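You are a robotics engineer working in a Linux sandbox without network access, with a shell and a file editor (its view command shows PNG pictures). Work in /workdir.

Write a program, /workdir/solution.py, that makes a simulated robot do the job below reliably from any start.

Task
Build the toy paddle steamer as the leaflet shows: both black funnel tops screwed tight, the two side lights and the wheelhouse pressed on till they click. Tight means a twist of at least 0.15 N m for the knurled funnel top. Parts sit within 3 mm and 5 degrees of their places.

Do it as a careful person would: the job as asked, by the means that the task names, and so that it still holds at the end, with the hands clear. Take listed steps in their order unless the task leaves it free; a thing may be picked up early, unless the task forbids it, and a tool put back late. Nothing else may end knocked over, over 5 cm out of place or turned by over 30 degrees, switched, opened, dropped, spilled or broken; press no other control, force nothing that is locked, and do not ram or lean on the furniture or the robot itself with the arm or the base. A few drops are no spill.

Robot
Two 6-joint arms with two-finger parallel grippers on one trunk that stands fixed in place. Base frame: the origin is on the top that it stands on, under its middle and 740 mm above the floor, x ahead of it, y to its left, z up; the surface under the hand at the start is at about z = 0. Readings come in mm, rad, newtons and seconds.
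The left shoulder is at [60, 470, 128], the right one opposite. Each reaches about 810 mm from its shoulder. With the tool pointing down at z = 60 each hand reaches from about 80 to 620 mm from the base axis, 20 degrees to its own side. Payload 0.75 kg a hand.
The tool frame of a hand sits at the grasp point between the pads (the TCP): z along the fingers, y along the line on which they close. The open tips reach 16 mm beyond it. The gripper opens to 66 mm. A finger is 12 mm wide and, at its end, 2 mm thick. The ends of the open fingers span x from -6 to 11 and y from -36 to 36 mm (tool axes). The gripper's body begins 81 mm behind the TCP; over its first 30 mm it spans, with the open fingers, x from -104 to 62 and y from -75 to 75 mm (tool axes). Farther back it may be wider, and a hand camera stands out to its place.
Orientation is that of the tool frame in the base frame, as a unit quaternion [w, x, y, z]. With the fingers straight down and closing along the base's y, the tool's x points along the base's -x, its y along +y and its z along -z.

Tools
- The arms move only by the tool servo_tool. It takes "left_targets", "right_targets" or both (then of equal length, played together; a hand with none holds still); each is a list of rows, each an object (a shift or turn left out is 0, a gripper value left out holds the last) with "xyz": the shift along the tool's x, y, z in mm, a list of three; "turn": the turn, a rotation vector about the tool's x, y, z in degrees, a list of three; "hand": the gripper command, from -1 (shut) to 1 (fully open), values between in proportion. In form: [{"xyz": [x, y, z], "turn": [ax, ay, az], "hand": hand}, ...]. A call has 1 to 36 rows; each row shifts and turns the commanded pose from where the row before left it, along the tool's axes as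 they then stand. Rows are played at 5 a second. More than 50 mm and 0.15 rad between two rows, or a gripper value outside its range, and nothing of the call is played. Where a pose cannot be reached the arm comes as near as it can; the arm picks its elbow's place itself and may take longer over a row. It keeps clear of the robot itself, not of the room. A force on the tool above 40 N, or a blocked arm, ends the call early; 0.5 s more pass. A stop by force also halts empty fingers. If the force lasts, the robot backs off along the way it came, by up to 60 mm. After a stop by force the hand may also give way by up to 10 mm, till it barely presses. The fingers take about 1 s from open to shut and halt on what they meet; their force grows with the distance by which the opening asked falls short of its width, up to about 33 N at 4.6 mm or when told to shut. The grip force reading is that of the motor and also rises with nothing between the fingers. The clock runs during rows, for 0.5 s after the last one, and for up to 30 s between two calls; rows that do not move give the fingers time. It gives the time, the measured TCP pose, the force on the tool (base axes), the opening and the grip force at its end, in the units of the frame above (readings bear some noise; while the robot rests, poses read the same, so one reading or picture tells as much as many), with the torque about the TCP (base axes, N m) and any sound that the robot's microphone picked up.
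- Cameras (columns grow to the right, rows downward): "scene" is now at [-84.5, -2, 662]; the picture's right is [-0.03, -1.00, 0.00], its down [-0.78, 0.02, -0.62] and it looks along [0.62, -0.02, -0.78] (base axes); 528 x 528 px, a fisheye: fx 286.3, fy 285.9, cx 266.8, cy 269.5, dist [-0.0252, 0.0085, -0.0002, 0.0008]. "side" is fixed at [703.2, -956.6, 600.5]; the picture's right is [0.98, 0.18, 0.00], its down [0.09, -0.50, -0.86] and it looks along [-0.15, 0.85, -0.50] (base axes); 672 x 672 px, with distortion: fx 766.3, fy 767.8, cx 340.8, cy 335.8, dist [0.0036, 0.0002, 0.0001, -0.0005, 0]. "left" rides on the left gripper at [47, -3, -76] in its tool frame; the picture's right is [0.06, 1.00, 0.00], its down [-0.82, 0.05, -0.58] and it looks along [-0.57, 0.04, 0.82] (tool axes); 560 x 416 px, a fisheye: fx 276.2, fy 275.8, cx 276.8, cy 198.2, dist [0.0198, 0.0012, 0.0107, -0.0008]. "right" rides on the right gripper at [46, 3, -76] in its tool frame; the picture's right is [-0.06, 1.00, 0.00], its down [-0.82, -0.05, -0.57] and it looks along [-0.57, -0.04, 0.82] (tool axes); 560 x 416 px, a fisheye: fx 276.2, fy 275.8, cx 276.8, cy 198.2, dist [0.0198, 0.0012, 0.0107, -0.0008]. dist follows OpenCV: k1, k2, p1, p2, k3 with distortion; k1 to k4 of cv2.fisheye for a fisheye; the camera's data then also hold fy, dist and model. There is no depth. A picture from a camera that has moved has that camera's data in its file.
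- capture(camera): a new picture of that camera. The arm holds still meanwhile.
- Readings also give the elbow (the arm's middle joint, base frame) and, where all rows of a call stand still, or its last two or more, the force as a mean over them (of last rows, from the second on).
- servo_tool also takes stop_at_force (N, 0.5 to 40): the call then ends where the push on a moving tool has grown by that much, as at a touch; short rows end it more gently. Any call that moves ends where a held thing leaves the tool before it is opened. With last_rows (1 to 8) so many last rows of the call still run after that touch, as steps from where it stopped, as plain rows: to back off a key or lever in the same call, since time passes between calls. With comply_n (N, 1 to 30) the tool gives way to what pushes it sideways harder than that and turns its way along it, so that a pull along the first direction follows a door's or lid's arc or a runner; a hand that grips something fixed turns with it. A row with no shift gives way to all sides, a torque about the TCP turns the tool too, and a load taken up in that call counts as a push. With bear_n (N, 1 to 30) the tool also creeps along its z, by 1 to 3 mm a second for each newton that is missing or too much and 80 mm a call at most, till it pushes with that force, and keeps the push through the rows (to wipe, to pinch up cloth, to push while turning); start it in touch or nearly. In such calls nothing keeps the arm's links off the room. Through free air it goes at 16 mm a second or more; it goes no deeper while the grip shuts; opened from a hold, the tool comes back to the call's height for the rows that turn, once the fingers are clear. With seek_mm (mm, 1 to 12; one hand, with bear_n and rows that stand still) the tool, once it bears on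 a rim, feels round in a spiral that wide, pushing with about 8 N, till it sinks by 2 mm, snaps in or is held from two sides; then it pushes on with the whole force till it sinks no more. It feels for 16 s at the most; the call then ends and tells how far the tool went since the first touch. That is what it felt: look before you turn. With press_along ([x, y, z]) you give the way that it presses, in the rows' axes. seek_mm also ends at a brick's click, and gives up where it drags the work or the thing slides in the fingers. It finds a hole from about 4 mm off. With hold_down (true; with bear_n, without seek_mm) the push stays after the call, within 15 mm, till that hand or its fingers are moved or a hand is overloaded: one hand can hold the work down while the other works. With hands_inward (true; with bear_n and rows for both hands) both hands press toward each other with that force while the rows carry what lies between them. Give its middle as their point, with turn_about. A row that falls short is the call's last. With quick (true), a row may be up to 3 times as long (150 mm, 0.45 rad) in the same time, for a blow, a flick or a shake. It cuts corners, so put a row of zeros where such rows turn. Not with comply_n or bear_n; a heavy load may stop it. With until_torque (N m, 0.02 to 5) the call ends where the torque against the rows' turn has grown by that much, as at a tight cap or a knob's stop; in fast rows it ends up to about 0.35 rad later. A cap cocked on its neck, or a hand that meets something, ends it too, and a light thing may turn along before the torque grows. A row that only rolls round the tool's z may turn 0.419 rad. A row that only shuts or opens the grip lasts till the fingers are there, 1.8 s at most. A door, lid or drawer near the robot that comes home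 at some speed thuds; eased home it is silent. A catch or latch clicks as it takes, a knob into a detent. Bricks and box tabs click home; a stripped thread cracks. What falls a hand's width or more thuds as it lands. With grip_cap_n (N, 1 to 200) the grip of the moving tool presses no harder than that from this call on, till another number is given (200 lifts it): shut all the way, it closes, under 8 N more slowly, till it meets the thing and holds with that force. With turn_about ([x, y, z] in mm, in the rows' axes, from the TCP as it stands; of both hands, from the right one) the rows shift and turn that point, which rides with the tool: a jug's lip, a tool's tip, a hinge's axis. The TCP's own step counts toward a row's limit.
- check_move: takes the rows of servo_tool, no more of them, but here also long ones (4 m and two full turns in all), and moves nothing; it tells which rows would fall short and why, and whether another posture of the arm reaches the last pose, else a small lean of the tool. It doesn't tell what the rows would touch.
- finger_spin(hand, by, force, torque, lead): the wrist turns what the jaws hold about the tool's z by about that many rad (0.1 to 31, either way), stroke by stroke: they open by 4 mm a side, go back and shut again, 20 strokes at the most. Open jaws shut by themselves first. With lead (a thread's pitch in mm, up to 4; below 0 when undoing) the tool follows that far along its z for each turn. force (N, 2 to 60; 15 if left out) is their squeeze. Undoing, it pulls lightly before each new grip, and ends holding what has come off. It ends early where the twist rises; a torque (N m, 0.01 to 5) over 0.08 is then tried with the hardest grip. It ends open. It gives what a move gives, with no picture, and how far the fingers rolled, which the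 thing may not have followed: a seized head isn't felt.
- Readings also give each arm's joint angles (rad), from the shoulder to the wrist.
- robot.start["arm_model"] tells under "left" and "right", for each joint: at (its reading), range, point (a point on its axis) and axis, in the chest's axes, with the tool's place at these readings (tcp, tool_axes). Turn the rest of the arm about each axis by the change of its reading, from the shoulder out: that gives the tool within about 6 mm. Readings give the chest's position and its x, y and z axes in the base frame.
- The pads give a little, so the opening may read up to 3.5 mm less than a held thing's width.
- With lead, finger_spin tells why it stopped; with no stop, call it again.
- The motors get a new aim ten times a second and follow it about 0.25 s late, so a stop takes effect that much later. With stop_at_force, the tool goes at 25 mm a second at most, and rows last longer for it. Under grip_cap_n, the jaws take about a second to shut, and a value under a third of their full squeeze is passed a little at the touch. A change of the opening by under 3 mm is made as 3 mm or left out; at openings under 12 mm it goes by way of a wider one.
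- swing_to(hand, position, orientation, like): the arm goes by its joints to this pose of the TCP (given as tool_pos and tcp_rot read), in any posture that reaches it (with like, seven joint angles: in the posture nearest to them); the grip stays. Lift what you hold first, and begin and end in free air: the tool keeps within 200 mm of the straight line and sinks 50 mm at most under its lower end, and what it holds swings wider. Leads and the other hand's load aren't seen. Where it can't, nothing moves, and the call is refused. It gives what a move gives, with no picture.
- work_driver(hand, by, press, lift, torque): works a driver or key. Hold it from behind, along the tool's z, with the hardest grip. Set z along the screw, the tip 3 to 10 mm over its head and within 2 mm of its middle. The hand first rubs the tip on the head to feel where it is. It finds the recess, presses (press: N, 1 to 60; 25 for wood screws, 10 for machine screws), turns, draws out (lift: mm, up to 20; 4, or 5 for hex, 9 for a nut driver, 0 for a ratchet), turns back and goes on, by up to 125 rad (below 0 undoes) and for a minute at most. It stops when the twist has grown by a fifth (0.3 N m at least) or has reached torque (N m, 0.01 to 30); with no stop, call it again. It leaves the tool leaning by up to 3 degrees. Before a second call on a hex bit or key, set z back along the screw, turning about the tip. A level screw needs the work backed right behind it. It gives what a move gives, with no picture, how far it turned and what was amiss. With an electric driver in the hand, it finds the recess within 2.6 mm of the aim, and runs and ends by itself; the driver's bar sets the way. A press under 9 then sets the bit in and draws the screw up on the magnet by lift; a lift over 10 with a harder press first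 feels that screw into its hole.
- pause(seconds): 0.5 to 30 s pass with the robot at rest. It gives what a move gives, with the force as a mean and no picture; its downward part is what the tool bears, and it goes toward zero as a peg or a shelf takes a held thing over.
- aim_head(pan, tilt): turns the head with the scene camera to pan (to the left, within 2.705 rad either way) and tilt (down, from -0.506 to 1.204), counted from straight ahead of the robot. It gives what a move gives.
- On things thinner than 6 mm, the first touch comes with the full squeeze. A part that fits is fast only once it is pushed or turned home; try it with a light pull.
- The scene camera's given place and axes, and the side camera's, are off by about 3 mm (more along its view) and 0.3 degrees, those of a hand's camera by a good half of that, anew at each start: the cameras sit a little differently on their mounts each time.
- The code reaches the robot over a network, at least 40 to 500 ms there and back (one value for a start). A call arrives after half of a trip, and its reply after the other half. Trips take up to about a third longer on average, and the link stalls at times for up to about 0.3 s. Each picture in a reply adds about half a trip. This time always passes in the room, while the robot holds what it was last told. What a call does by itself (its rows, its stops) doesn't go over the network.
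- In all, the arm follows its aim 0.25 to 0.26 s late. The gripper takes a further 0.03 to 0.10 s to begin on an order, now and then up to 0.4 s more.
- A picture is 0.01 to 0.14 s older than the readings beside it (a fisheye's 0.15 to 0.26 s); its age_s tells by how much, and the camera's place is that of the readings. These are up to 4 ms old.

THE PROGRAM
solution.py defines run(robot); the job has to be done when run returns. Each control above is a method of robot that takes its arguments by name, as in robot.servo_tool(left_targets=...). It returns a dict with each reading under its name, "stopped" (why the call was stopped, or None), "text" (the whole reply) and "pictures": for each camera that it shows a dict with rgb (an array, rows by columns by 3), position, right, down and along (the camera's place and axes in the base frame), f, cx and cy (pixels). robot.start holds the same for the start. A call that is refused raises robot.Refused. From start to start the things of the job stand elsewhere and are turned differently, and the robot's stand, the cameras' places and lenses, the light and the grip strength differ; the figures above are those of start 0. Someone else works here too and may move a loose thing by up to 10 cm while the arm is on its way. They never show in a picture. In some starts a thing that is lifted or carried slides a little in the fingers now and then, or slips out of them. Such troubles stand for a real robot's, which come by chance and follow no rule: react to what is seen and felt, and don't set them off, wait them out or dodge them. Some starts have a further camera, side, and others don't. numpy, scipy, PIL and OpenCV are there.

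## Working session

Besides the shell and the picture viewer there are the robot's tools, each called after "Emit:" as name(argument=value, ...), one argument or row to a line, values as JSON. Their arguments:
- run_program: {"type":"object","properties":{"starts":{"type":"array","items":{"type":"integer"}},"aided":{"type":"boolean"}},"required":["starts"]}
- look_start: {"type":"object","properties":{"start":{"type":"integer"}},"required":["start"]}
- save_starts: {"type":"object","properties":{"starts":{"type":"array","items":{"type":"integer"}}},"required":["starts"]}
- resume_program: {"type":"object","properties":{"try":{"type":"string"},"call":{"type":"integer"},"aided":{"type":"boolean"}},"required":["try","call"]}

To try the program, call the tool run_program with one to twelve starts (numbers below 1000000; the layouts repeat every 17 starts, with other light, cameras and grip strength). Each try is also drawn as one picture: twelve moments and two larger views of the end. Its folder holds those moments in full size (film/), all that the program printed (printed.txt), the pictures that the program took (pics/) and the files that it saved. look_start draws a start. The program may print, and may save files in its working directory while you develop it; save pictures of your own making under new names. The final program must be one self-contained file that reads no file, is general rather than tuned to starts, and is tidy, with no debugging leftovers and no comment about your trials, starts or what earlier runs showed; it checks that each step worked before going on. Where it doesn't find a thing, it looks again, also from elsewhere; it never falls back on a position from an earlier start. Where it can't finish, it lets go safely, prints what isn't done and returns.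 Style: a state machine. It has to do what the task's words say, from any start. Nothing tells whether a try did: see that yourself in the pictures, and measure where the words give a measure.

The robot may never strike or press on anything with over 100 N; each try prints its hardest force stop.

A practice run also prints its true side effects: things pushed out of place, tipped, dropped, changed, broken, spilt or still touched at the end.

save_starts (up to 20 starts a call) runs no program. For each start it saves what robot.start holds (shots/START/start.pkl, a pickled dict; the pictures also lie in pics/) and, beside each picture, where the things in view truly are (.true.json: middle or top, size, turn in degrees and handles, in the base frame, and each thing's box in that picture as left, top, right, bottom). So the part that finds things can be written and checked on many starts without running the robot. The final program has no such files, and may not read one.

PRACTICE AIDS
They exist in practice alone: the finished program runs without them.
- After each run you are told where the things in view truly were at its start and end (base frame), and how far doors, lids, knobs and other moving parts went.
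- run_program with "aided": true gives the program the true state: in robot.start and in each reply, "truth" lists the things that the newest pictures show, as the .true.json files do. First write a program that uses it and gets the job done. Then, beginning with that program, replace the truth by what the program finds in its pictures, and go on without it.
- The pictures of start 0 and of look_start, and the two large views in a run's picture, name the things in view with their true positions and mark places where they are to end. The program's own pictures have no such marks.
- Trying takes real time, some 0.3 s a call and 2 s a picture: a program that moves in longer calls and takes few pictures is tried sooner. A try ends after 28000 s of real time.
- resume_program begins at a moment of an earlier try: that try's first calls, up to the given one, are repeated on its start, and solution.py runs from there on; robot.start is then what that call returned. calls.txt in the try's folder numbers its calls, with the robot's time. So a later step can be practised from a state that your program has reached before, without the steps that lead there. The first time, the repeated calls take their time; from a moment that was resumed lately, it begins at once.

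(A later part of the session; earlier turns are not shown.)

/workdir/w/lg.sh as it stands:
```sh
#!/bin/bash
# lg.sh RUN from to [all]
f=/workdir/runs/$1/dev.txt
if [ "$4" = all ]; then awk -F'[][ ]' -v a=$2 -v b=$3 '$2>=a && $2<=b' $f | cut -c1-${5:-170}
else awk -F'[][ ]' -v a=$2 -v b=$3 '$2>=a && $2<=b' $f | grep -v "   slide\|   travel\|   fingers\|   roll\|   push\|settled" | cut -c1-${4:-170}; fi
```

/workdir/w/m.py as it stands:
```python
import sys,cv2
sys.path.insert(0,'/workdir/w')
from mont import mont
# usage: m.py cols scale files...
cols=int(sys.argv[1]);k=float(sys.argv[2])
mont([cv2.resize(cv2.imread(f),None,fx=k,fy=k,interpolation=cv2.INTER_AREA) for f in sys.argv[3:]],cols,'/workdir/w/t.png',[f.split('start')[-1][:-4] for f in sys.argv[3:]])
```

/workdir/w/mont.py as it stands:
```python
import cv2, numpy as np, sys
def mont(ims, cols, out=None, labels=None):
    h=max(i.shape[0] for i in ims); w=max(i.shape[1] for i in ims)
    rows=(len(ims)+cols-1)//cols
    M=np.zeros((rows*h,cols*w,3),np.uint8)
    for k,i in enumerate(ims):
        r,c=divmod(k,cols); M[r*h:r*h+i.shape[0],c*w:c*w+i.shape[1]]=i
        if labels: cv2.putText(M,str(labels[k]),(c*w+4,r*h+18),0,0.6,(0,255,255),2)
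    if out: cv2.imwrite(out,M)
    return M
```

```bash
cd /workdir/w; ./lg.sh 027_start55 165 275 all 190
```

```text
[165 352]     settled 0.5 in 5 off [-0.3  0.3  0.4] ang 11
[166 354]     slide l by [-0.  -0.  -7.4] off [0.5 0.5 2. ] ang 8 F [ 0.9 -1.2  4. ] touch
[166 354]   lower from 9.0 to 6.0 True h 6.5 xy [0.3 0.7]
[166 354] PRESS green light try 1.0 h 6.5 [433.9   1.6  77.6]
[167 355]     push 6 moved [-0.7  1.9 -4. ] F [ 8.3 -6.4 12.3]
[168 356]    !! servo_tool None ['heard: snap']
[168 356]     push 11 moved [-0.2  2.2 -3. ] F [-6.  -0.9 17.6]
[169 357]     push 1 moved [-0.  -0.1  0.1] F [11.7 -8.9  1.8]
[169 357] RELEASE green light try 1.0 h -1.8 [433.9   1.6  77.6]
[170 358]     fingers 24.6 -> 25.0
[171 361]     slide l by [11.6 22.8 37. ] off [ 0.3  1.1 -2.1] ang 9 F [-0.8  0.5 -5.6]
[171 361] VERIFY green light try 1.0 h 0.0 [433.9   1.6  77.6]
[173 362]   look v036 left hull:0.75 forefun:0.81 sailor:0.56 greenli:0.71 smalltr:0.35!
[173 362] CHOOSE red light try 0.0 h -25.2 [433.3   6.3  78.2]
[173 362] INSPECT red light try 1.0 h -25.2 [433.3   6.3  78.2]
[174 369]     travel l 14 at [502. 186. 140.] q [-60  64  90   7 158  -4] off [ 0.5 -0.6  0.4] bias [-1 -8  6  0  0  1]
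[176 370]   look v037 left hull:0.70 boiler:0.76 wheelho:0.75 afttop:0.90 aftfunn:0.89 foretop:0.93 captain:0.66 redligh:0.60 sailor:0.46 liferin:0.81 smalltr:0.50
[176 370]   plan red light left cost 20.3 lean 0 griptilt 90 w 16.0 at [503. 186.  21.] stop (array([470., 480.,   8.]), array([ 0.7, -0.7,  0. ])) 9.7s
[176 370] TAKE red light try 1.0 h -25.3 [433.3   6.4  78.1]
[177 383]     travel l 6 at [503. 186.  75.] q [-60  65 110   8 135 -75] off [ 0.6 -0.5  8.8] bias [-1 -4  8  1 -2 -1]
[179 384]   look v038 left hull:0.69 aftfunn:0.70 afttop:0.92 wheelho:0.72 redligh:0.43 sailor:0.69 greenli:0.80 foretop:0.95 smalltr:0.50
[180 387]     slide l by [ -0.5   0.4 -34.6] off [-0.5  0.  -0. ] ang 4 F [ 1.9 -1.   4.1]
[180 387]     settled 1.5 in 0 off [-0.5  0.  -0. ] ang 4
[181 388]     slide l by [  0.6  -0.  -18. ] off [-0.  -0.4  7.8] ang 5 F [ 3.5 -1.8 14.1]
[182 389]     slide l by [ 0.   0.4 -7.8] off [ 0.2 -0.5  7.7] ang 8 F [-8.   5.5 13.8]
[183 390]     slide l by [-0.2  0.5 -7.7] off [ 0.8 -0.7  7.7] ang 11 F [-2.1  1.  19.5]
[184 391]     slide l by [-0.8  0.7 -7.7] off [ 1.3 -1.   7.7] ang 14 F [-3.   0.5 21.4]
[185 392]     slide l by [-1.3  1.  -7.7] off [ 1.4 -1.5  7.9] ang 14 F [-10.1   7.3  22.2]
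[185 392]     settled 0.9 in 4 off [ 1.4 -1.5  7.9] ang 14
[186 394]     fingers 0.0 -> 0.0
[186 394] SETBACK the fingers did not close on the thing
[186 394] RECOVER red light try 1.0 h -25.3 [433.4   6.6  78.2]
[187 395]     fingers 9.5 -> 9.9
[188 397]     slide l by [-1.7  0.8 45. ] off [ -2.    1.7 -22. ] ang 30 F [-0.3  1.2 -5.8]
[188 397] CHOOSE red light try 1.0 h -25.3 [433.4   6.6  78.2]
[188 397] INSPECT red light try 2.0 h -25.3 [433.4   6.6  78.2]
[189 404]     travel l 16 at [506. 247. 115.] q [-33  44 139 -40 122 143] off [  1.3   0.5 -10.5] bias [ 1  8  5 -3 -5  3]
[191 406]   look v039 left hull:0.69 aftfunn:0.62 forefun:0.65 afttop:0.91 paddlew:0.28! sailor:0.69 boiler:0.67 deck:0.63 redligh:0.56 captain:0.35! cabin:0.66 roof:0.66 greenli:0.79 smallt
[191 406]   plan red light left cost 20.3 lean 0 griptilt 90 w 16.0 at [503. 186.  21.] stop (array([470., 480.,   8.]), array([ 0.7, -0.7,  0. ])) 9.8s
[191 406] TAKE red light try 2.0 h -25.2 [433.3   6.5  78.1]
[192 420]     travel l 15 at [502. 186.  62.] q [-60  68 110   7 136 -74] off [-2.2 -0.8 -3.9] bias [ 1  5  5 -2 -6  0]
[194 422]   look v040 left hull:0.67 aftfunn:0.64 afttop:0.88 wheelho:0.14! sailor:0.67 redligh:0.45 foretop:0.53 smalltr:0.53
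[195 424]     slide l by [  1.3  -1.5 -22.9] off [-0.2 -0.8 -3.1] ang 7 F [ 1.9 -1.   3.8]
[195 424]     settled 1.5 in 0 off [-0.2 -0.8 -3.1] ang 7
[196 425]     slide l by [  0.1   0.8 -14.9] off [ 0.2 -0.8  7.6] ang 2 F [ 3.3 -4.  16.1]
[197 426]     slide l by [-0.2  0.8 -7.6] off [ 0.8 -1.3  7.7] ang 8 F [ 3.8 -3.5 17.6]
[198 427]     slide l by [-0.8  1.3 -7.7] off [ 1.8 -1.9  7.5] ang 13 F [ 1.7 -2.3 20.3]
[199 428]     slide l by [-1.8  1.9 -7.5] off [ 2.  -1.9  7.6] ang 20 F [ 2.  -2.8 23.3]
[200 429]     slide l by [-2.   1.9 -7.6] off [ 2.1 -1.9  7.6] ang 20 F [-10.9   6.4  21. ]
[200 429]     settled 0.9 in 4 off [ 2.1 -1.9  7.6] ang 20
[201 431]     fingers 0.0 -> 0.0
[201 431] SETBACK the fingers did not close on the thing
[201 431] RECOVER red light try 2.0 h -25.2 [433.3   6.5  78.1]
[202 432]     fingers 9.5 -> 10.9
[203 434]    !! servo_tool stopped in row 4 (left hand): the held thing left the tool; the commanded pose is now the measured one []
[204 435]     fix_aim
[204 435] SETBACK stopped in row 4 (left hand): the held thing left the tool; the commanded pose is now the measured one
[204 435] RECOVER red light try 2.0 h -25.2 [433.3   6.5  78.1]
[205 436]     fingers 19.9 -> 19.5
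[206 438]     slide l by [-0.4 -0.1 45. ] off [ -3.7   2.7 -25.5] ang 39 F [-0.3 -0.2 -4.8]
[206 438] CHOOSE red light try 2.0 h -25.2 [433.3   6.5  78.1]
[206 438] INSPECT red light try 3.0 h -25.2 [433.3   6.5  78.1]
[207 445]     travel l 12 at [446. 156. 115.] q [ -89   45  139   55  123 -150] off [ -1.9  -0.2 -10.5] bias [ 3  6  9  4 -5 -2]
[209 446]   look v041 left hull:0.64 mast:0.09! aftfunn:0.84 afttop:0.95 greenli:0.82 sailor:0.61 captain:0.62 redligh:0.51 foretop:0.66 liferin:0.18! smalltr:0.61 -['mast']
[209 446]   plan None 11.1s
[209 446] CHOOSE red light try 3.0 h -25.4 [433.2   6.5  78.2]
[209 446] INSPECT red light try 4.0 h -25.4 [433.2   6.5  78.2]
[210 466]     travel l 14 at [453. 221. 123.] q [-60  14 183  10  69  -6] off [-0.1  0.6 -2.3] bias [ 4  5  8  0 -5  4]
[212 467]   look v042 left hull:0.73 aftfunn:0.29! wheelho:0.74 boiler:0.65 afttop:0.93 captain:0.72 sailor:0.61 foretop:0.49 redligh:0.63 liferin:0.78 smalltr:0.62
[212 467]   plan None 10.2s
[212 467] RAKE red light try 4.0 h -25.3 [433.2   6.5  78.2]
[213 485]     travel l 19 at [506. 204.  54.] q [-57  66 116   8 132 -52] off [-2.   0.4 -4.8] bias [ 4  4  6 -1 -4  3]
[215 486]   look v043 left hull:0.53 aftfunn:0.65 afttop:0.88 wheelho:0.79 redligh:0.44 sailor:0.68 smalltr:0.56
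[216 489]     fingers 0.0 -> 0.0
[217 490]     slide l by [  0.2  -0.3 -22.7] off [-1.2  0.7 -2.1] ang 6 F [ 1.4 -1.2  6.7]
[218 491]     settled 1.2 in 2 off [-0.9  0.6 -2.1] ang 4
[219 493]     slide l by [ 0.9 -0.6 -8.9] off [ 1.3 -0.7  8.7] ang 9 F [-1.  -0.6 15.4] touch
[220 496]     slide l by [  6.7 -44.7  -8.7] off [ 9.4 10.3  8.9] ang 22 F [-12.4  12.1   9.4] touch
[221 498]     slide l by [-0. -0. 35.] off [-0.7  0.1 -5.8] ang 8 F [ 0.4  1.  -5. ] touch
[221 498] CHOOSE red light try 4.0 h -25.4 [433.2   6.5  78.2]
[221 498] INSPECT red light try 5.0 h -25.4 [433.2   6.5  78.2]
[222 504]     travel l 12 at [484. 146. 169.] q [ -74   64   82   21  162 -115] off [-0.4 -1.  -9. ] bias [ 4 -1  2  1 -3  1]
[224 506]   FLIPPED sailor
[224 506]   FLIPPED life ring
[224 506]   look v044 left hull:0.59 aftfunn:0.65 afttop:0.93 sailor:0.42 redligh:0.50 captain:0.65 foretop:0.93 greenli:0.73 liferin:0.81 smalltr:0.47 mast:0.53 +['mast']
[224 506]   plan red light left cost 17.5 lean 18 griptilt 80 w 16.0 at [515. 159.  20.] stop (array([470., 460.,   0.]), array([0., 0., 1.])) 10.5s
[224 506] TAKE red light try 5.0 h -25.6 [431.1  -2.   76.5]
[225 522]     travel l 8 at [523. 172.  69.] q [-49  74 101 -25 135 -64] off [3.6 1.8 6. ] bias [ 3  1  4  0 -3  1]
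[227 523]   look v045 left hull:0.55 aftfunn:0.65 redligh:0.67 sailor:0.61 foretop:0.96 greenli:0.80 smalltr:0.31
[228 526]     slide l by [ -5.6  -9.9 -31.4] off [ 0.3  0.8 -2. ] ang 10 F [ 1.5 -0.3  3.9]
[228 526]     settled 1.5 in 0 off [ 0.3  0.8 -2. ] ang 10
[229 527]     slide l by [ -2.2  -5.9 -15.2] off [ 4.6  3.4 11.9] ang 16 F [ 3.8  0.  15.3]
[230 529]     slide l by [ -4.6  -3.4 -11.9] off [ 5.2  2.4 11.8] ang 26 F [-1.5  4.4 17.8]
[231 530]     slide l by [ -5.2  -2.4 -11.8] off [ 5.1  2.4 11.8] ang 21 F [-6.9  7.5 20.1]
[232 531]     slide l by [ -5.1  -2.4 -11.8] off [ 5.2  2.3 11.7] ang 21 F [-6.2  7.7 25.8]
[233 532]     slide l by [ -5.2  -2.3 -11.7] off [ 5.4  2.  11.7] ang 22 F [-1.1  6.6 30.2]
[233 532]     settled 0.9 in 4 off [ 5.4  2.  11.7] ang 22
[233 532] SETBACK the hand does not get to the thing
[233 532] RECOVER red light try 5.0 h -25.7 [431.7  -2.6  76.6]
[234 533]     fingers 35.5 -> 34.6
[235 536]     slide l by [ 3.3 13.8 42.7] off [-11.4  -5.8 -32. ] ang 57 F [-1.5  0.3 -6. ]
[235 536] CHOOSE red light try 5.0 h -25.7 [431.7  -2.6  76.6]
[235 536] INSPECT red light try 6.0 h -25.7 [431.7  -2.6  76.6]
[236 543]     travel l 18 at [511. 176. 156.] q [-56  69  78  -7 163 109] off [ -2.7  -4.3 -21.6] bias [-7 12  3 -1 -4  5]
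[238 545]   look v046 left hull:0.65 paddlew:0.34! deck:0.71 forefun:0.75 aftfunn:0.49 boiler:0.61 afttop:0.95 cabin:0.66 sailor:0.55 redligh:0.56 roof:0.63 greenli:0.73 smalltr:0.55 bigtray
[238 545]   plan red light left cost 20.4 lean 18 griptilt 80 w 16.0 at [514. 158.  20.] stop (array([470., 460.,   0.]), array([0., 0., 1.])) 10.9s
[238 545] TAKE red light try 6.0 h -25.9 [432.3  -4.8  76.2]
[239 561]     travel l 17 at [519. 167.  62.] q [-51  74 103 -24 133 -62] off [-0.9 -5.2 -0.1] bias [-4 11  4 -2 -2  2]
[241 562]   look v047 left hull:0.55 aftfunn:0.65 redligh:0.61 sailor:0.57 foretop:0.96 greenli:0.78 smalltr:0.22!
[242 564]     slide l by [ -2.3  -5.7 -23.6] off [-2.5 -1.1 -8.9] ang 20 F [15.  -8.2 -2.1]
[243 566]     slide l by [2.5 1.1 8.9] off [-0.7 -0.8 -5.4] ang 8 F [14.2 -8.7 -2.6]
[244 567]     slide l by [0.7 0.8 5.4] off [-0.4  0.9 -1.7] ang 4 F [14.2 -8.9 -1.8]
[244 567]     settled 1.5 in 2 off [-0.4  0.9 -1.7] ang 4
[245 568]     slide l by [ -0.2  -5.8 -15.6] off [ 0.7  2.5 10.1] ang 11 F [-5.   4.9 12.1]
[246 570]     slide l by [ -0.7  -2.5 -10.1] off [ 5.2 -1.2 10.4] ang 25 F [-12.    9.   11.2]
[247 571]     slide l by [ -5.2   1.2 -10.4] off [ 5.3 -1.1 10.2] ang 26 F [-2.9  4.7 16.2]
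[248 572]     slide l by [ -5.3   1.1 -10.2] off [ 5.3 -1.1 10.1] ang 26 F [-0.3  3.2 19. ]
[249 573]     slide l by [ -5.3   1.1 -10.1] off [ 5.2 -1.1 10.1] ang 25 F [-0.8  3.  21.8]
[249 573]     settled 0.9 in 4 off [ 5.2 -1.1 10.1] ang 25
[249 573] SETBACK the hand does not get to the thing
[249 573] RECOVER red light try 6.0 h -26.1 [432.4  -5.1  76.1]
[250 575]     fingers 35.0 -> 34.1
[251 577]     slide l by [ 0.3 13.1 43.1] off [ -9.3  -1.2 -25.8] ang 60 F [-0.2 -0.2 -5.3]
[251 577] CHOOSE red light try 6.0 h -26.1 [432.4  -5.1  76.1]
[251 577] INSPECT red light try 7.0 h -26.1 [432.4  -5.1  76.1]
[252 583]     travel l 16 at [358. 466. 231.] q [ -1 -18 176  -1 158  -1] off [ 0.3 -3.  -6.1] bias [-2  7 15 -1 -4  4]
[253 587]     travel r 16 at [517.  17. 107.] q [  61   93   76   89  109 -131] off [-4.4  0.5 -2.1] bias [-3  5 -7  7  1 -4]
[255 589]   look v048 right hull:0.67 mast:0.31! aftfunn:0.72 boiler:0.69 greenli:0.81 forefun:0.79 sailor:0.54 afttop:0.94 redligh:0.52 captain:0.70 wheelho:0.70 foretop:0.76 smalltr:0.58
[255 589]   plan red light left cost 17.2 lean 6 griptilt 80 w 16.0 at [516. 147.  20.] stop (array([470., 460.,   0.]), array([0., 0., 1.])) 10.8s
[255 589] TAKE red light try 7.0 h -27.0 [433.2 -10.8  74.2]
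[256 605]     travel r 16 at [ 358. -466.  239.] q [  1 -20 176   1 158  -1] off [-0.7  3.1  1.4] bias [-5  7 -7  5  1 -3]
[257 608]     travel l 13 at [516. 147.  58.] q [-62  94  63   0 164 -86] off [-4.5 -0.4 -6.7] bias [-1  9  6 -1  0  1]
[259 610]   look v049 left hull:0.70 aftfunn:0.61 redligh:0.53 sailor:0.50 foretop:0.81 smalltr:0.33
[260 612]     slide l by [  2.6  -3.3 -19.1] off [-4.   1.3 -9.5] ang 26 F [-6.3  5.2  1.8]
[261 613]     slide l by [ 4.  -1.3  9.5] off [ 0.7  0.6 -4.7] ang 9 F [-1.9 -0.7 -5.8]
[261 613]     settled 1.5 in 1 off [ 0.7  0.6 -4.7] ang 9
[262 614]     slide l by [ -2.6  -1.  -13.2] off [-0.6 -0.6 -1.8] ang 6 F [ 19.1 -13.1  -1.9]
[262 614]     settled 0.9 in 0 off [-0.6 -0.6 -1.8] ang 6
[263 615]     fingers 0.0 -> 14.6
[264 617]     slide l by [-0. -0. 40.] off [-1.4 -0.9 -3.2] ang 9 F [ 1.4 -0.1 -6.1]
[266 619]   look v050 left hull:0.68 aftfunn:0.68 redligh:0.61 afttop:0.91 sailor:0.47 wheelho:0.57 greenli:0.75 smalltr:0.30
[266 619] SET_DOWN red light try 7.0 h 12.1 [433.2 -10.7  74.2]
[267 625]     travel l 23 at [351. 290.  48.] q [ -52    8  212   -8   85 -201] off [ 0.3 -2.2  5. ] bias [ 4 -6  9 -4 -5  4]
[269 626]   look v051 left mast:0.53 redligh:0.68 wheelho:0.82 smalltr:0.24!
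[270 628]     slide l by [  0.5   1.  -23.6] off [-0.4 -0.2  1.3] ang 10 F [ 1.9 -0.4  3.8]
[270 628]     settled 1.5 in 0 off [-0.4 -0.2  1.3] ang 10
[271 630]     slide l by [ 0.4  0.2 -7.8] off [ 1.4 -0.6  1.9] ang 11 F [-1.6  2.1  2.2] touch
[272 631]     fingers 24.1 -> 24.4
[273 633]     slide l by [-0.5  5.2 44.7] off [-2.2  1.7 -2.9] ang 8 F [-1.5 -1.2 -5.8]
[275 634]   look v052 left mast:0.39! wheelho:0.81 redligh:0.65 smalltr:0.52
[275 634] CHOOSE red light try 7.0 h -25.5 [434.8 -10.9  74.1]
[275 634] INSPECT red light try 8.0 h -25.5 [434.8 -10.9  74.1]
```

```bash
cd /workdir/w; ./lg.sh 027_start55 480 520 all 220
```

```text
[480 1018]     slide l by [ 2.7 -1.  -9. ] off [ 2.2 -1.1  2.8] ang 9 F [ 1.  -1.  -1.4]
[481 1019]     settled 2 in 2 off [ 1.6 -0.7  2.4] ang 5
[482 1021]     slide l by [ -0.   -0.  -10.4] off [ 2.6 -0.5  2.6] ang 7 F [ 1.7 -1.4  1.6] touch
[483 1022]     fingers 18.1 -> 18.5
[484 1024]     slide l by [-0.1  0.5 45. ] off [ 0.8 -0.3  1.9] ang 1 F [-1.3 -0.9 -6.1]
[486 1025]   look v083 left hull:0.74 deck:0.63 roof:0.61 paddlew:0.80 forefun:0.63 wheelho:0.67 redligh:0.65 foretop:0.96 liferin:0.79 smalltr:0.47
[486 1025] CHOOSE aft funnel try 0.0 h -79.7 [324.5 363.6  50.8]
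[486 1025] INSPECT aft funnel try 1.0 h -79.7 [324.5 363.6  50.8]
[487 1029]     travel l 8 at [476. 192. 163.] q [-62  52 104   7 156  -4] off [-0.3 -0.4  0.1] bias [-1  1 -8 -1  3 -1]
[489 1030]   look v084 left mast:0.59 wheelho:0.77 afttop:0.91 aftfunn:0.30! foretop:0.96 captain:0.77 sailor:0.60 liferin:0.90 smalltr:0.06!
[489 1030] CHOOSE aft funnel try 1.0 h -79.7 [324.5 363.5  50.8]
[489 1030] INSPECT aft funnel try 2.0 h -79.7 [324.5 363.5  50.8]
[490 1034]     travel l 5 at [441. 243. 150.] q [-48   6 183 -20  83  60] off [ 1.8 -1.1  2.6] bias [ 0  0 -4 -5  0  2]
[492 1035]   look v085 left mast:0.74 aftfunn:0.53 wheelho:0.88 afttop:0.93 captain:0.70 foretop:0.95 sailor:0.69 liferin:0.78 smalltr:0.49 bigtray:0.77
[492 1035]   plan aft funnel left cost 0.6 lean 1 griptilt 0 w 23.6 at [479. 190.  41.] stop None 0.3s
[492 1035] TAKE aft funnel try 2.0 h -79.7 [324.6 363.5  50.8]
[493 1038]     travel l 6 at [477. 192.  86.] q [-62  55 125   7 132  -6] off [-1.4  0.1  0.4] bias [ 1  3 -9 -4  4  1]
[495 1039]   look v086 left aftfunn:0.26! wheelho:0.71 afttop:0.92 sailor:0.67 smalltr:0.00!
[495 1039] SETBACK the thing is not where it was
[495 1039] RECOVER aft funnel try 2.0 h -79.7 [324.6 363.5  50.8]
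[495 1039] CHOOSE aft funnel try 2.0 h -79.7 [324.6 363.5  50.8]
[495 1039] INSPECT aft funnel try 3.0 h -79.7 [324.6 363.5  50.8]
[496 1043]     travel l 10 at [418. 162. 148.] q [ -93   34  145   55  127 -151] off [-0.4 -2.8  0.3] bias [ 1  2 -5 -2  2  1]
[498 1045]   look v087 left hull:0.69 deck:0.73 cabin:0.46 roof:0.79 mast:0.38! aftfunn:0.77 afttop:0.91 wheelho:0.76 sailor:0.73 captain:0.67 foretop:0.94 greenli:0.71 liferin:0.84 smalltr:0.42
[498 1045]   plan aft funnel left cost 0.6 lean 0 griptilt 0 w 23.6 at [479. 190.  41.] stop None 0.3s
[498 1045] TAKE aft funnel try 3.0 h -79.3 [324.6 363.3  50.8]
[499 1049]     travel l 10 at [479. 193.  86.] q [-62  56 123   8 133  -8] off [-0.2  1.1  0.4] bias [ 1  3 -8 -3  4  4]
[501 1050]   look v088 left aftfunn:0.27! wheelho:0.72 afttop:0.93 sailor:0.66 smalltr:0.55
[501 1050] SETBACK the thing is not where it was
[501 1050] RECOVER aft funnel try 3.0 h -79.3 [324.6 363.3  50.8]
[501 1050] CHOOSE aft funnel try 3.0 h -79.3 [324.6 363.3  50.8]
[501 1050] INSPECT aft funnel try 4.0 h -79.3 [324.6 363.3  50.8]
[502 1054]     travel l 10 at [483. 248. 197.] q [-40  33 126 -22 144 126] off [ 1.9 -0.1  0.7] bias [ 1  3 -6 -4  5  4]
[504 1056]   look v089 left hull:0.68 paddlew:0.73 forefun:0.71 afttop:0.94 aftfunn:0.59 captain:0.63 sailor:0.63 foretop:0.95 smalltr:0.38 bigtray:0.77
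[504 1056]   FLIPPED aft funnel
[504 1056]   plan aft funnel left cost 1.4 lean 1 griptilt 0 w 23.6 at [477. 188.  37.] stop None 0.4s
[504 1056] TAKE aft funnel try 4.0 h -83.4 [324.4 363.2  50.8]
[505 1058]     travel l 5 at [476. 188.  84.] q [-62  56 123   6 133  57] off [-1.3 -0.7  2. ] bias [ 0  4 -7 -1  4  0]
[507 1060]   look v090 left afttop:0.95 aftfunn:0.58 forefun:0.58 captain:0.74 foretop:0.90 smalltr:0.20! bigtray:0.77
[508 1062]     slide l by [  1.3   2.4 -27.7] off [1.9 0.8 0.5] ang 5 F [ 1.7 -2.4  3.3]
[509 1063]     settled 1.5 in 1 off [ 0.8  1.  -0.1] ang 7
[510 1065]     slide l by [ -0.8  -1.3 -17.9] off [ 0.2 -0.8  0.3] ang 4 F [ 1.9 -1.6  3.2]
[510 1065]     settled 0.9 in 0 off [ 0.2 -0.8  0.3] ang 4
[511 1066]     fingers 0.0 -> 22.9
[512 1067]     slide l by [-0. -0. 25.] off [-2.   0.2 -4.4] ang 6 F [ 0.6  0.  -5.2]
[514 1069]   look v091 left aftfunn:0.57 afttop:0.92 captain:0.72 forefun:0.45 smalltr:0.03! bigtray:0.78
[514 1069] PUT_BACK aft funnel try 4.0 h -61.7 [324.5 363.2  50.8]
[515 1072]     slide l by [  1.7   1.4 -23.3] off [1.9 0.3 1.8] ang 5 F [ 0.8 -1.3  4.9] touch
[516 1073]     fingers 32.4 -> 32.8
[517 1075]     slide l by [-0.2  0.9 45. ] off [ 1.7  1.  -1.3] ang 2 F [-0.6  0.  -6.6]
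[517 1075] FINISH aft funnel try 4.0 h -83.2 [324.5 363.2  50.8]
[518 1078]     travel l 13 at [362. 469. 239.] q [  0 -19 175   0 158   1] off [1.3 1.4 1.3] bias [-2 -2 -3 -2  6 -4]
[518 1078] END [('boiler', array([-0.2, -0.2, -0.8]), 0.2), ('paddle wheel', array([ 1. , -1.8,  0.3]), 0.9), ('green light', array([-0.1, -0. ,  0. ]), 0.2), ('red light', array([-0.3, -0.1, -0.1]), 0.0), ('deck', array
```

```bash
cd /workdir/w; R=../runs/027_start55; python m.py 2 0.6 $R/v037.jpg $R/v038.jpg $R/v042.jpg $R/v045.jpg $R/v049.jpg $R/v086.jpg
```

```text
(no output)
```

View /workdir/w/t.png

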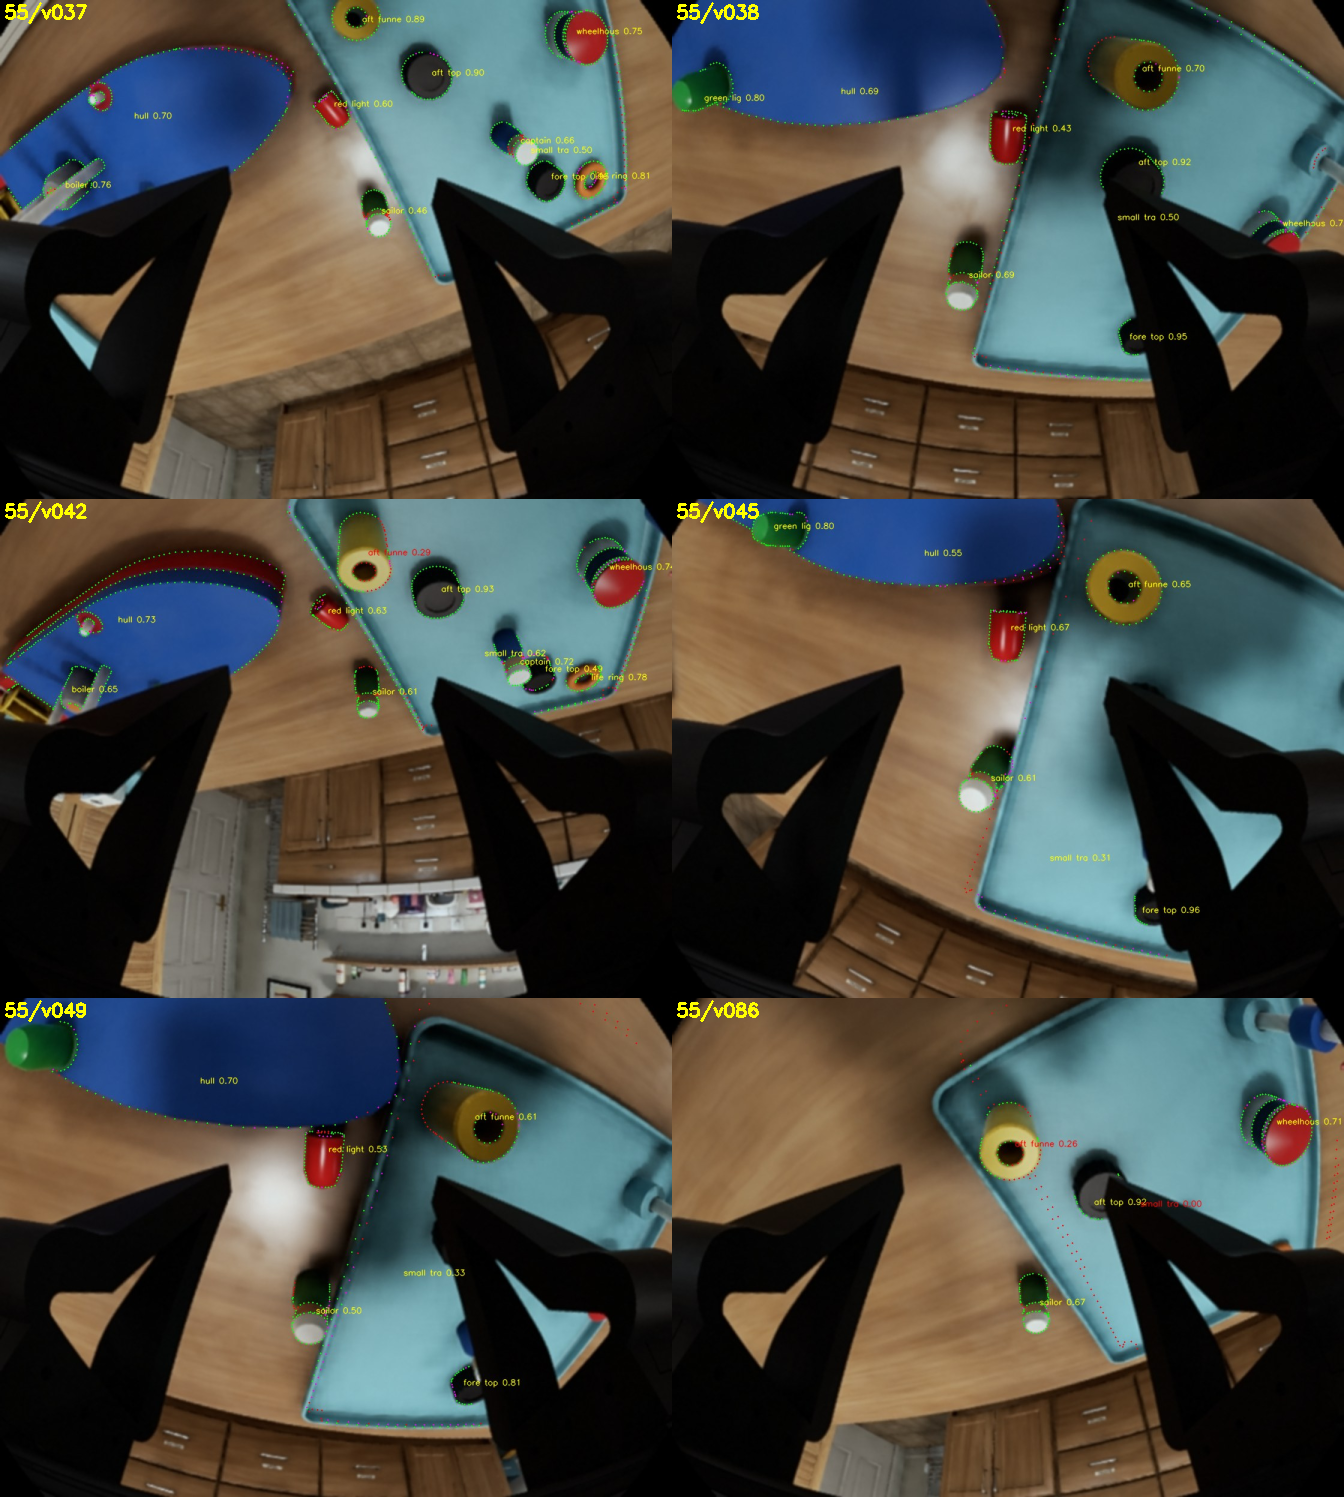

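```bash
cd /workdir; cat src/k_harbour.py src/f_belief.py
```

```text
# ---------------------------------------------------------------------------
# Where the hull should lie for the arms to work on it, and how to move it there
# ---------------------------------------------------------------------------

STATION_SPACING = np.array([12, 12, rad(6)])
TOWING_ERROR, LEAST_ROOM = 6.0, 4.0

# The hull is carried just off the table, or at a higher cost over the trays; with each
# height go the levels at which its way has to be free.
LOW, HIGH = 16.0, 60.0
MOVING_COSTS = {LOW: 2.5, HIGH: 8.0}
LEVELS = {LOW: (3, 16, 30), HIGH: (56, 72, 90, 130, 180)}


def footprint():
    """Points that cover the hull from above."""
    half = np.array([(-153, 0), (-153, 24), (-143, 42), (-88, 50), (80, 50), (117, 43), (140, 33), (165, 16), (175, 0)])
    side = np.vstack([np.linspace(a, b, 2 + int(norm(b - a) / 14)) for a, b in zip(half, half[1:])])
    points = np.vstack([np.multiply(mirrored(side), scale) for scale in ((1, 1), (0.92, 0.6), (0.9, 0.2))])
    return np.pad(np.unique(points, axis=0), ((0, 0), (0, 1)))


FOOTPRINT = footprint()
EASEL_BACK = Shape(Block([(x, y, z) for x, z in ((0, 0), (188, 0), (44, 260)) for y in (-210, 210)], UNSEEN, spacing=30))


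class Harbour:
    """The free space round the hull."""

    def __init__(self, world):
        self.world = world
        self.now = station(world.hull.pose())
        self.others = world.placed(*world.family(world.hull))
        xs, ys = np.arange(0.0, 900, 3), np.arange(-750.0, 751, 3)
        placed = self.others + [(EASEL_BACK, world.things["easel"].pose())] + [(FOOT, arm.shoulder) for arm in world.arms]
        self.free = {height: gaps(placed, np.stack(grid(xs, ys, levels), -1), 0).reshape(len(xs), len(ys), -1).min(2)
                     for height, levels in LEVELS.items()}

    def room(self, stations, height=LOW):
        free, rooms = self.free[height], []
        for part in np.array_split(stations, 1 + len(stations) // 5000):
            cells = np.rint((apply(station_poses(part), FOOTPRINT)[..., :2] + (0, 750)) / 3).astype(int)
            cells = np.clip(cells, 0, np.subtract(free.shape, 1))
            rooms.append(free[cells[..., 0], cells[..., 1]].min(-1))
        return np.concatenate(rooms)

    def hindrance(self, arm, points, leans, margins, sweep):
        """How much the furniture is in the way of an arm that reaches for each point, and of its hand's sweep."""
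        _, first, back = np.unique(points[:, :2] // 20 @ (1000, 1), return_index=True, return_inverse=True)
        points, leans = points[first], leans[first]
        tools = pose(points) @ turn(2, heading(points - arm.shoulder[:3, 3])) @ turn(1, -leans) @ DOWN
        centres = np.concatenate([arm.link_centres(arm.angles(tools)), backed(tools, 110)[:, None, :3, 3]], 1)
        furniture = [thing.placed() for thing in self.world.known() if thing.kind in FURNITURE]
        gap = gaps(furniture, centres, np.r_[LINK_RADII, sweep]).min(1)
        return np.clip(4 - (gap[back] - margins) / 3, 0, 14)

    def step_costs(self, stations, step):
        """About how hard a step is with the hull at each station, by how far the hand would have to lean."""
        world, thing, screwed = self.world, self.world.things[step.part], step.fastening == SCREWED
        pinch = (thing.kind.grips[thing.kind.dislikes.argmin()] @ pose((PAD_MIDDLE, 0, 13)))[:3, 3]
        seated = apply(inverse(world.hull.pose()) @ world.seat(step), pinch)
        points = apply(station_poses(stations), seated[None])[:, 0]
        wrist_height = seated[2] + max(step.slide + 12, HULL.hover) + 85
        upright_reach = np.sqrt(588 ** 2 - wrist_height ** 2) - 15 * screwed
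        costs, margins = [], TOWING_ERROR * (stations != self.now).any(1)
        for arm in world.arms:
            out = points - arm.shoulder[:3, 3]
            reach = np.hypot(out[:, 0], out[:, 1])
            beyond = np.maximum(reach + margins - upright_reach, 0)
            share = np.abs(np.cos(heading(out) - stations[:, 2])) if thing.kind.large else 1
            cost = (beyond / {SCREWED: 5, PRESSED: 60}.get(step.fastening, 10 + 85 * share)) ** 2
            cost += (np.maximum(290 - reach, 0) / 70) ** 2
            cost += self.hindrance(arm, points + 13 * UP, np.minimum(beyond / HAND, 1), margins, 125 if screwed else 80)
            foreign = thing.found and thing.pose()[1, 3] * arm.side < 0
            costs.append(cost + foreign * RESTAGING_COST * (10 if thing.kind is MAST else 2))
        return np.min(costs, 0)

    def costs(self, stations, steps):
        """The steps of the present stage count in full, the next one most."""
        stage = HULL_STEPS if steps[0] in HULL_STEPS else TOPSIDE_STEPS
        costs = [self.step_costs(stations, step) for step in steps]
        return 0.3 * costs[0] + sum(np.minimum(cost, 14) if step in stage else 0.15 * np.minimum(cost, 6)
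                                    for step, cost in zip(steps, costs))

    def plan(self, planner, steps):
        """A grip on the hull and the poses to take it through, if a station is much better for the steps."""
        present = self.costs(self.now[None], steps)[0]
        courses = [self.course(steps, height) for height, cost in MOVING_COSTS.items() if cost < present]
        for cost, course, height in sorted(courses, key=lambda option: option[0]):
            carry, course = self.towing(planner, course, height) if cost < present else (None, None)
            if carry:
                return carry, raised(station_poses(course), LOW if self.room(course[2:]).min() > LEAST_ROOM else height)
        return None, None

    def course(self, steps, height):
        """The cost of the best station that the hull can get to at a height, the stations on its way, and the height."""
        spans = [np.arange(round((low - at) / spacing), round((high - at) / spacing) + 1) for at, spacing, low, high
                 in zip(self.now, STATION_SPACING, (min(250, self.now[0]), min(-360, self.now[1])),
                        (max(620, self.now[0]), max(360, self.now[1])))]
        cells = np.stack(grid(*spans, np.arange(60)), -1)
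        stations = self.now + cells * STATION_SPACING
        room, berths = self.room(stations, height), self.room(stations)
        away = np.linalg.norm(np.c_[cells[:, :2], (cells[:, 2] + 30) % 60 - 30], axis=1)
        start = away.argmin()
        passable = room > np.minimum(LEAST_ROOM, room[start] - 1 + 2 * away)
        numbers = np.where(passable, np.arange(len(cells)), -1).reshape(len(spans[0]), len(spans[1]), 60)
        numbers = np.pad(numbers, ((1, 1), (1, 1), (0, 0)), constant_values=-1)
        toll = 1 + tightness(room) + (berths < LEAST_ROOM)
        edges = []
        for move in np.stack(grid(*[(-1, 0, 1)] * 3), -1)[:13]:
            others = np.roll(numbers, move, (0, 1, 2))
            a, b = (v[(numbers >= 0) & (others >= 0)] for v in (numbers, others))
            edges.append((norm(move * STATION_SPACING * (1, 1, 450)) * (toll[a] + toll[b]) / 2, a, b))
        lengths, a, b = map(np.concatenate, zip(*edges))
        graph = coo_matrix((lengths, (a, b)), shape=(len(cells), len(cells)))
        ways, before = dijkstra(graph, directed=False, indices=start, return_predecessors=True)
        ends = np.flatnonzero((ways < np.inf) & (away >= 2) & (berths > LEAST_ROOM))
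        if not ends.size:
            return np.inf, None, height
        costs = self.costs(stations[ends], steps) + ways[ends] / 500 + tightness(berths[ends]) / 3
        route = [ends[costs.argmin()]]
        while route[-1] != start:
            route.append(before[route[-1]])
        course = stations[route[::-1]]
        course[:, 2] = np.unwrap(course[:, 2])
        for _ in range(6):
            smooth = (course[:-2] + 2 * course[1:-1] + course[2:]) / 4
            better = self.room(smooth, height) >= np.minimum(self.room(course[1:-1], height), 12)
            course[1:-1][better] = smooth[better]
        return costs.min() + MOVING_COSTS[height], course, height

    def towing(self, planner, course, height):
        """The grip that can follow the course farthest, and the part of the course that it follows."""
        hull, best = self.world.hull, (BRUSHING_COST, None, None)
        left = np.arange(len(course))[::-1, None]
        berths = (self.room(course) > LEAST_ROOM) & (np.arange(len(course)) >= 2)
        for arm in self.world.arms:
            costs = planner.grip_costs(arm, hull, hull.pose(), SPARE_TO_TAKE, max(25, height))[0]
            able = np.flatnonzero(costs < BRUSHING_COST)
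            tools, widths = station_poses(course)[:, None] @ HULL.grips[able], HULL.widths[able]
            along = planner.rate(arm, [raised(tools, height)], widths, SPARE_TO_LEAVE, self.others)
            leaving = planner.rate(arm, [tools, backed(tools, HULL.hover)], widths, SPARE_TO_LEAVE, self.others)
            totals = np.maximum(np.maximum.accumulate(along), leaving) + 7 * left / len(course) + 2 * (left > 0)
            totals[~berths] = np.inf
            onward = np.full(len(costs), np.inf)
            onward[able] = totals.min(0)
            carry = Carry(arm, hull, costs[None], onward)
            if carry.cost < best[0]:
                best = carry.cost, carry, course[:1 + totals[:, (costs + onward)[able].argmin()].argmin()]
        return best[1:]


def tightness(room):
    return (np.maximum(16 - room, 0) / 4) ** 2


# ---------------------------------------------------------------------------
# Belief: one Kalman filter over the arms' errors, the cameras and all things
# ---------------------------------------------------------------------------

class Belief:
    """The joint uncertainty of all frames; each frame keeps its own best guess."""

    def __init__(self):
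        self.frames = []
        self.cov = np.zeros((0, 0))

    def enrol(self, frame):
        self.frames.append(frame)
        self.cov = np.pad(self.cov, (0, 6))
        return slice(len(self.cov) - 6, len(self.cov))

    def relative(self, thing, camera):
        """How the errors move a thing, about its own origin, in a camera's axes."""
        about = twist_map(thing.pose()[:3, 3], camera.pose()[:3, :3])
        return np.linalg.solve(about, thing.slope() - camera.slope())

    def learn(self, slope, noise, weight, pull):
        """Takes in a measurement of slope @ errors, given as information matrix and vector.

        A large correction leaves a little doubt behind, as the slopes hold only nearby.
        """
        shared = self.cov @ slope.T
        gain = shared @ np.linalg.inv(np.eye(len(slope)) + weight @ (slope @ shared + noise))
        self.cov -= gain @ weight @ shared.T
        self.cov = (self.cov + self.cov.T) / 2
        change = gain @ pull
        self.cov += np.diag((0.06 * change) ** 2)
        for frame in self.frames:
            frame.nudge(change[frame.span])


class Frame:
    """An uncertain pose, relative to a parent frame or to the robot's base."""

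    lenience = 0.0

    def __init__(self, belief, parent=None, local=np.eye(4), sigma=0.0):
        self.belief, self.span = belief, belief.enrol(self)
        self.put(parent, local, sigma)

    def put(self, parent, local, sigma, axes=np.eye(3)):
        self.parent, self.local = parent, local
        self.belief.cov[self.span] = self.belief.cov[:, self.span] = 0
        self.loosen(sigma, axes)

    def loosen(self, sigma, axes=np.eye(3)):
        root = twist_map(np.zeros(3), axes) * sigma
        self.belief.cov[self.span, self.span] += root @ root.T

    def pose(self):
        return self.local if self.parent is None else self.parent.pose() @ self.local

    def rides_on(self, other):
        return self.parent is not None and (self.parent is other or self.parent.rides_on(other))

    def slope(self):
        """How the errors move this frame, as a twist about the base origin."""
        above = np.eye(4) if self.parent is None else self.parent.pose()
        slope = np.zeros((6, len(self.belief.cov))) if self.parent is None else self.parent.slope()
        slope[:, self.span] = self.own_slope(above)
        return slope

    def own_slope(self, above):
        return twist_map(apply(above, self.local[:3, 3]), above[:3, :3])

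    def nudge(self, change):
        self.local = nudged(self.local, change)


class Thing(Frame):
    def __init__(self, belief, name, kind):
        super().__init__(belief)
        self.name, self.kind = name, kind
        self.found, self.trust = False, 0.0

    def placed(self):
        return self.kind.shape, self.pose()

    def jolt(self):
        """How far a knock may shift it: on its floor, on the boat, or between the fingers."""
        if self.parent is None:
            return resting_sigmas(self.kind, self.local, 4) / (1, 1, 1, 1, 1, 3)
        return sigmas(2, 0.05) if isinstance(self.parent, Thing) else sigmas((3, 0.2, 3), (0.03, 0.2, 0.03))


def sigmas(shift, angle):
    return np.r_[np.broadcast_to(shift, 3), np.broadcast_to(angle, 3)].astype(float)


def resting_sigmas(kind, T, shift):
    """How far a thing that rests on a floor may be from a guess; plates may lie across ribs and rims."""
    yaw = 0.001 if kind.round and abs(T[2, 2]) > 0.7 else 0.12 if kind.large else 0.3
    if kind in PLATES:
        return sigmas((shift, shift, 5), (0.06, 0.06, yaw))
    if kind.round:
        return sigmas((shift, shift, 0.6), (0.02, 0.02, yaw))
    return sigmas((shift, shift, 0.3), (0.003, 0.003, yaw))
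```

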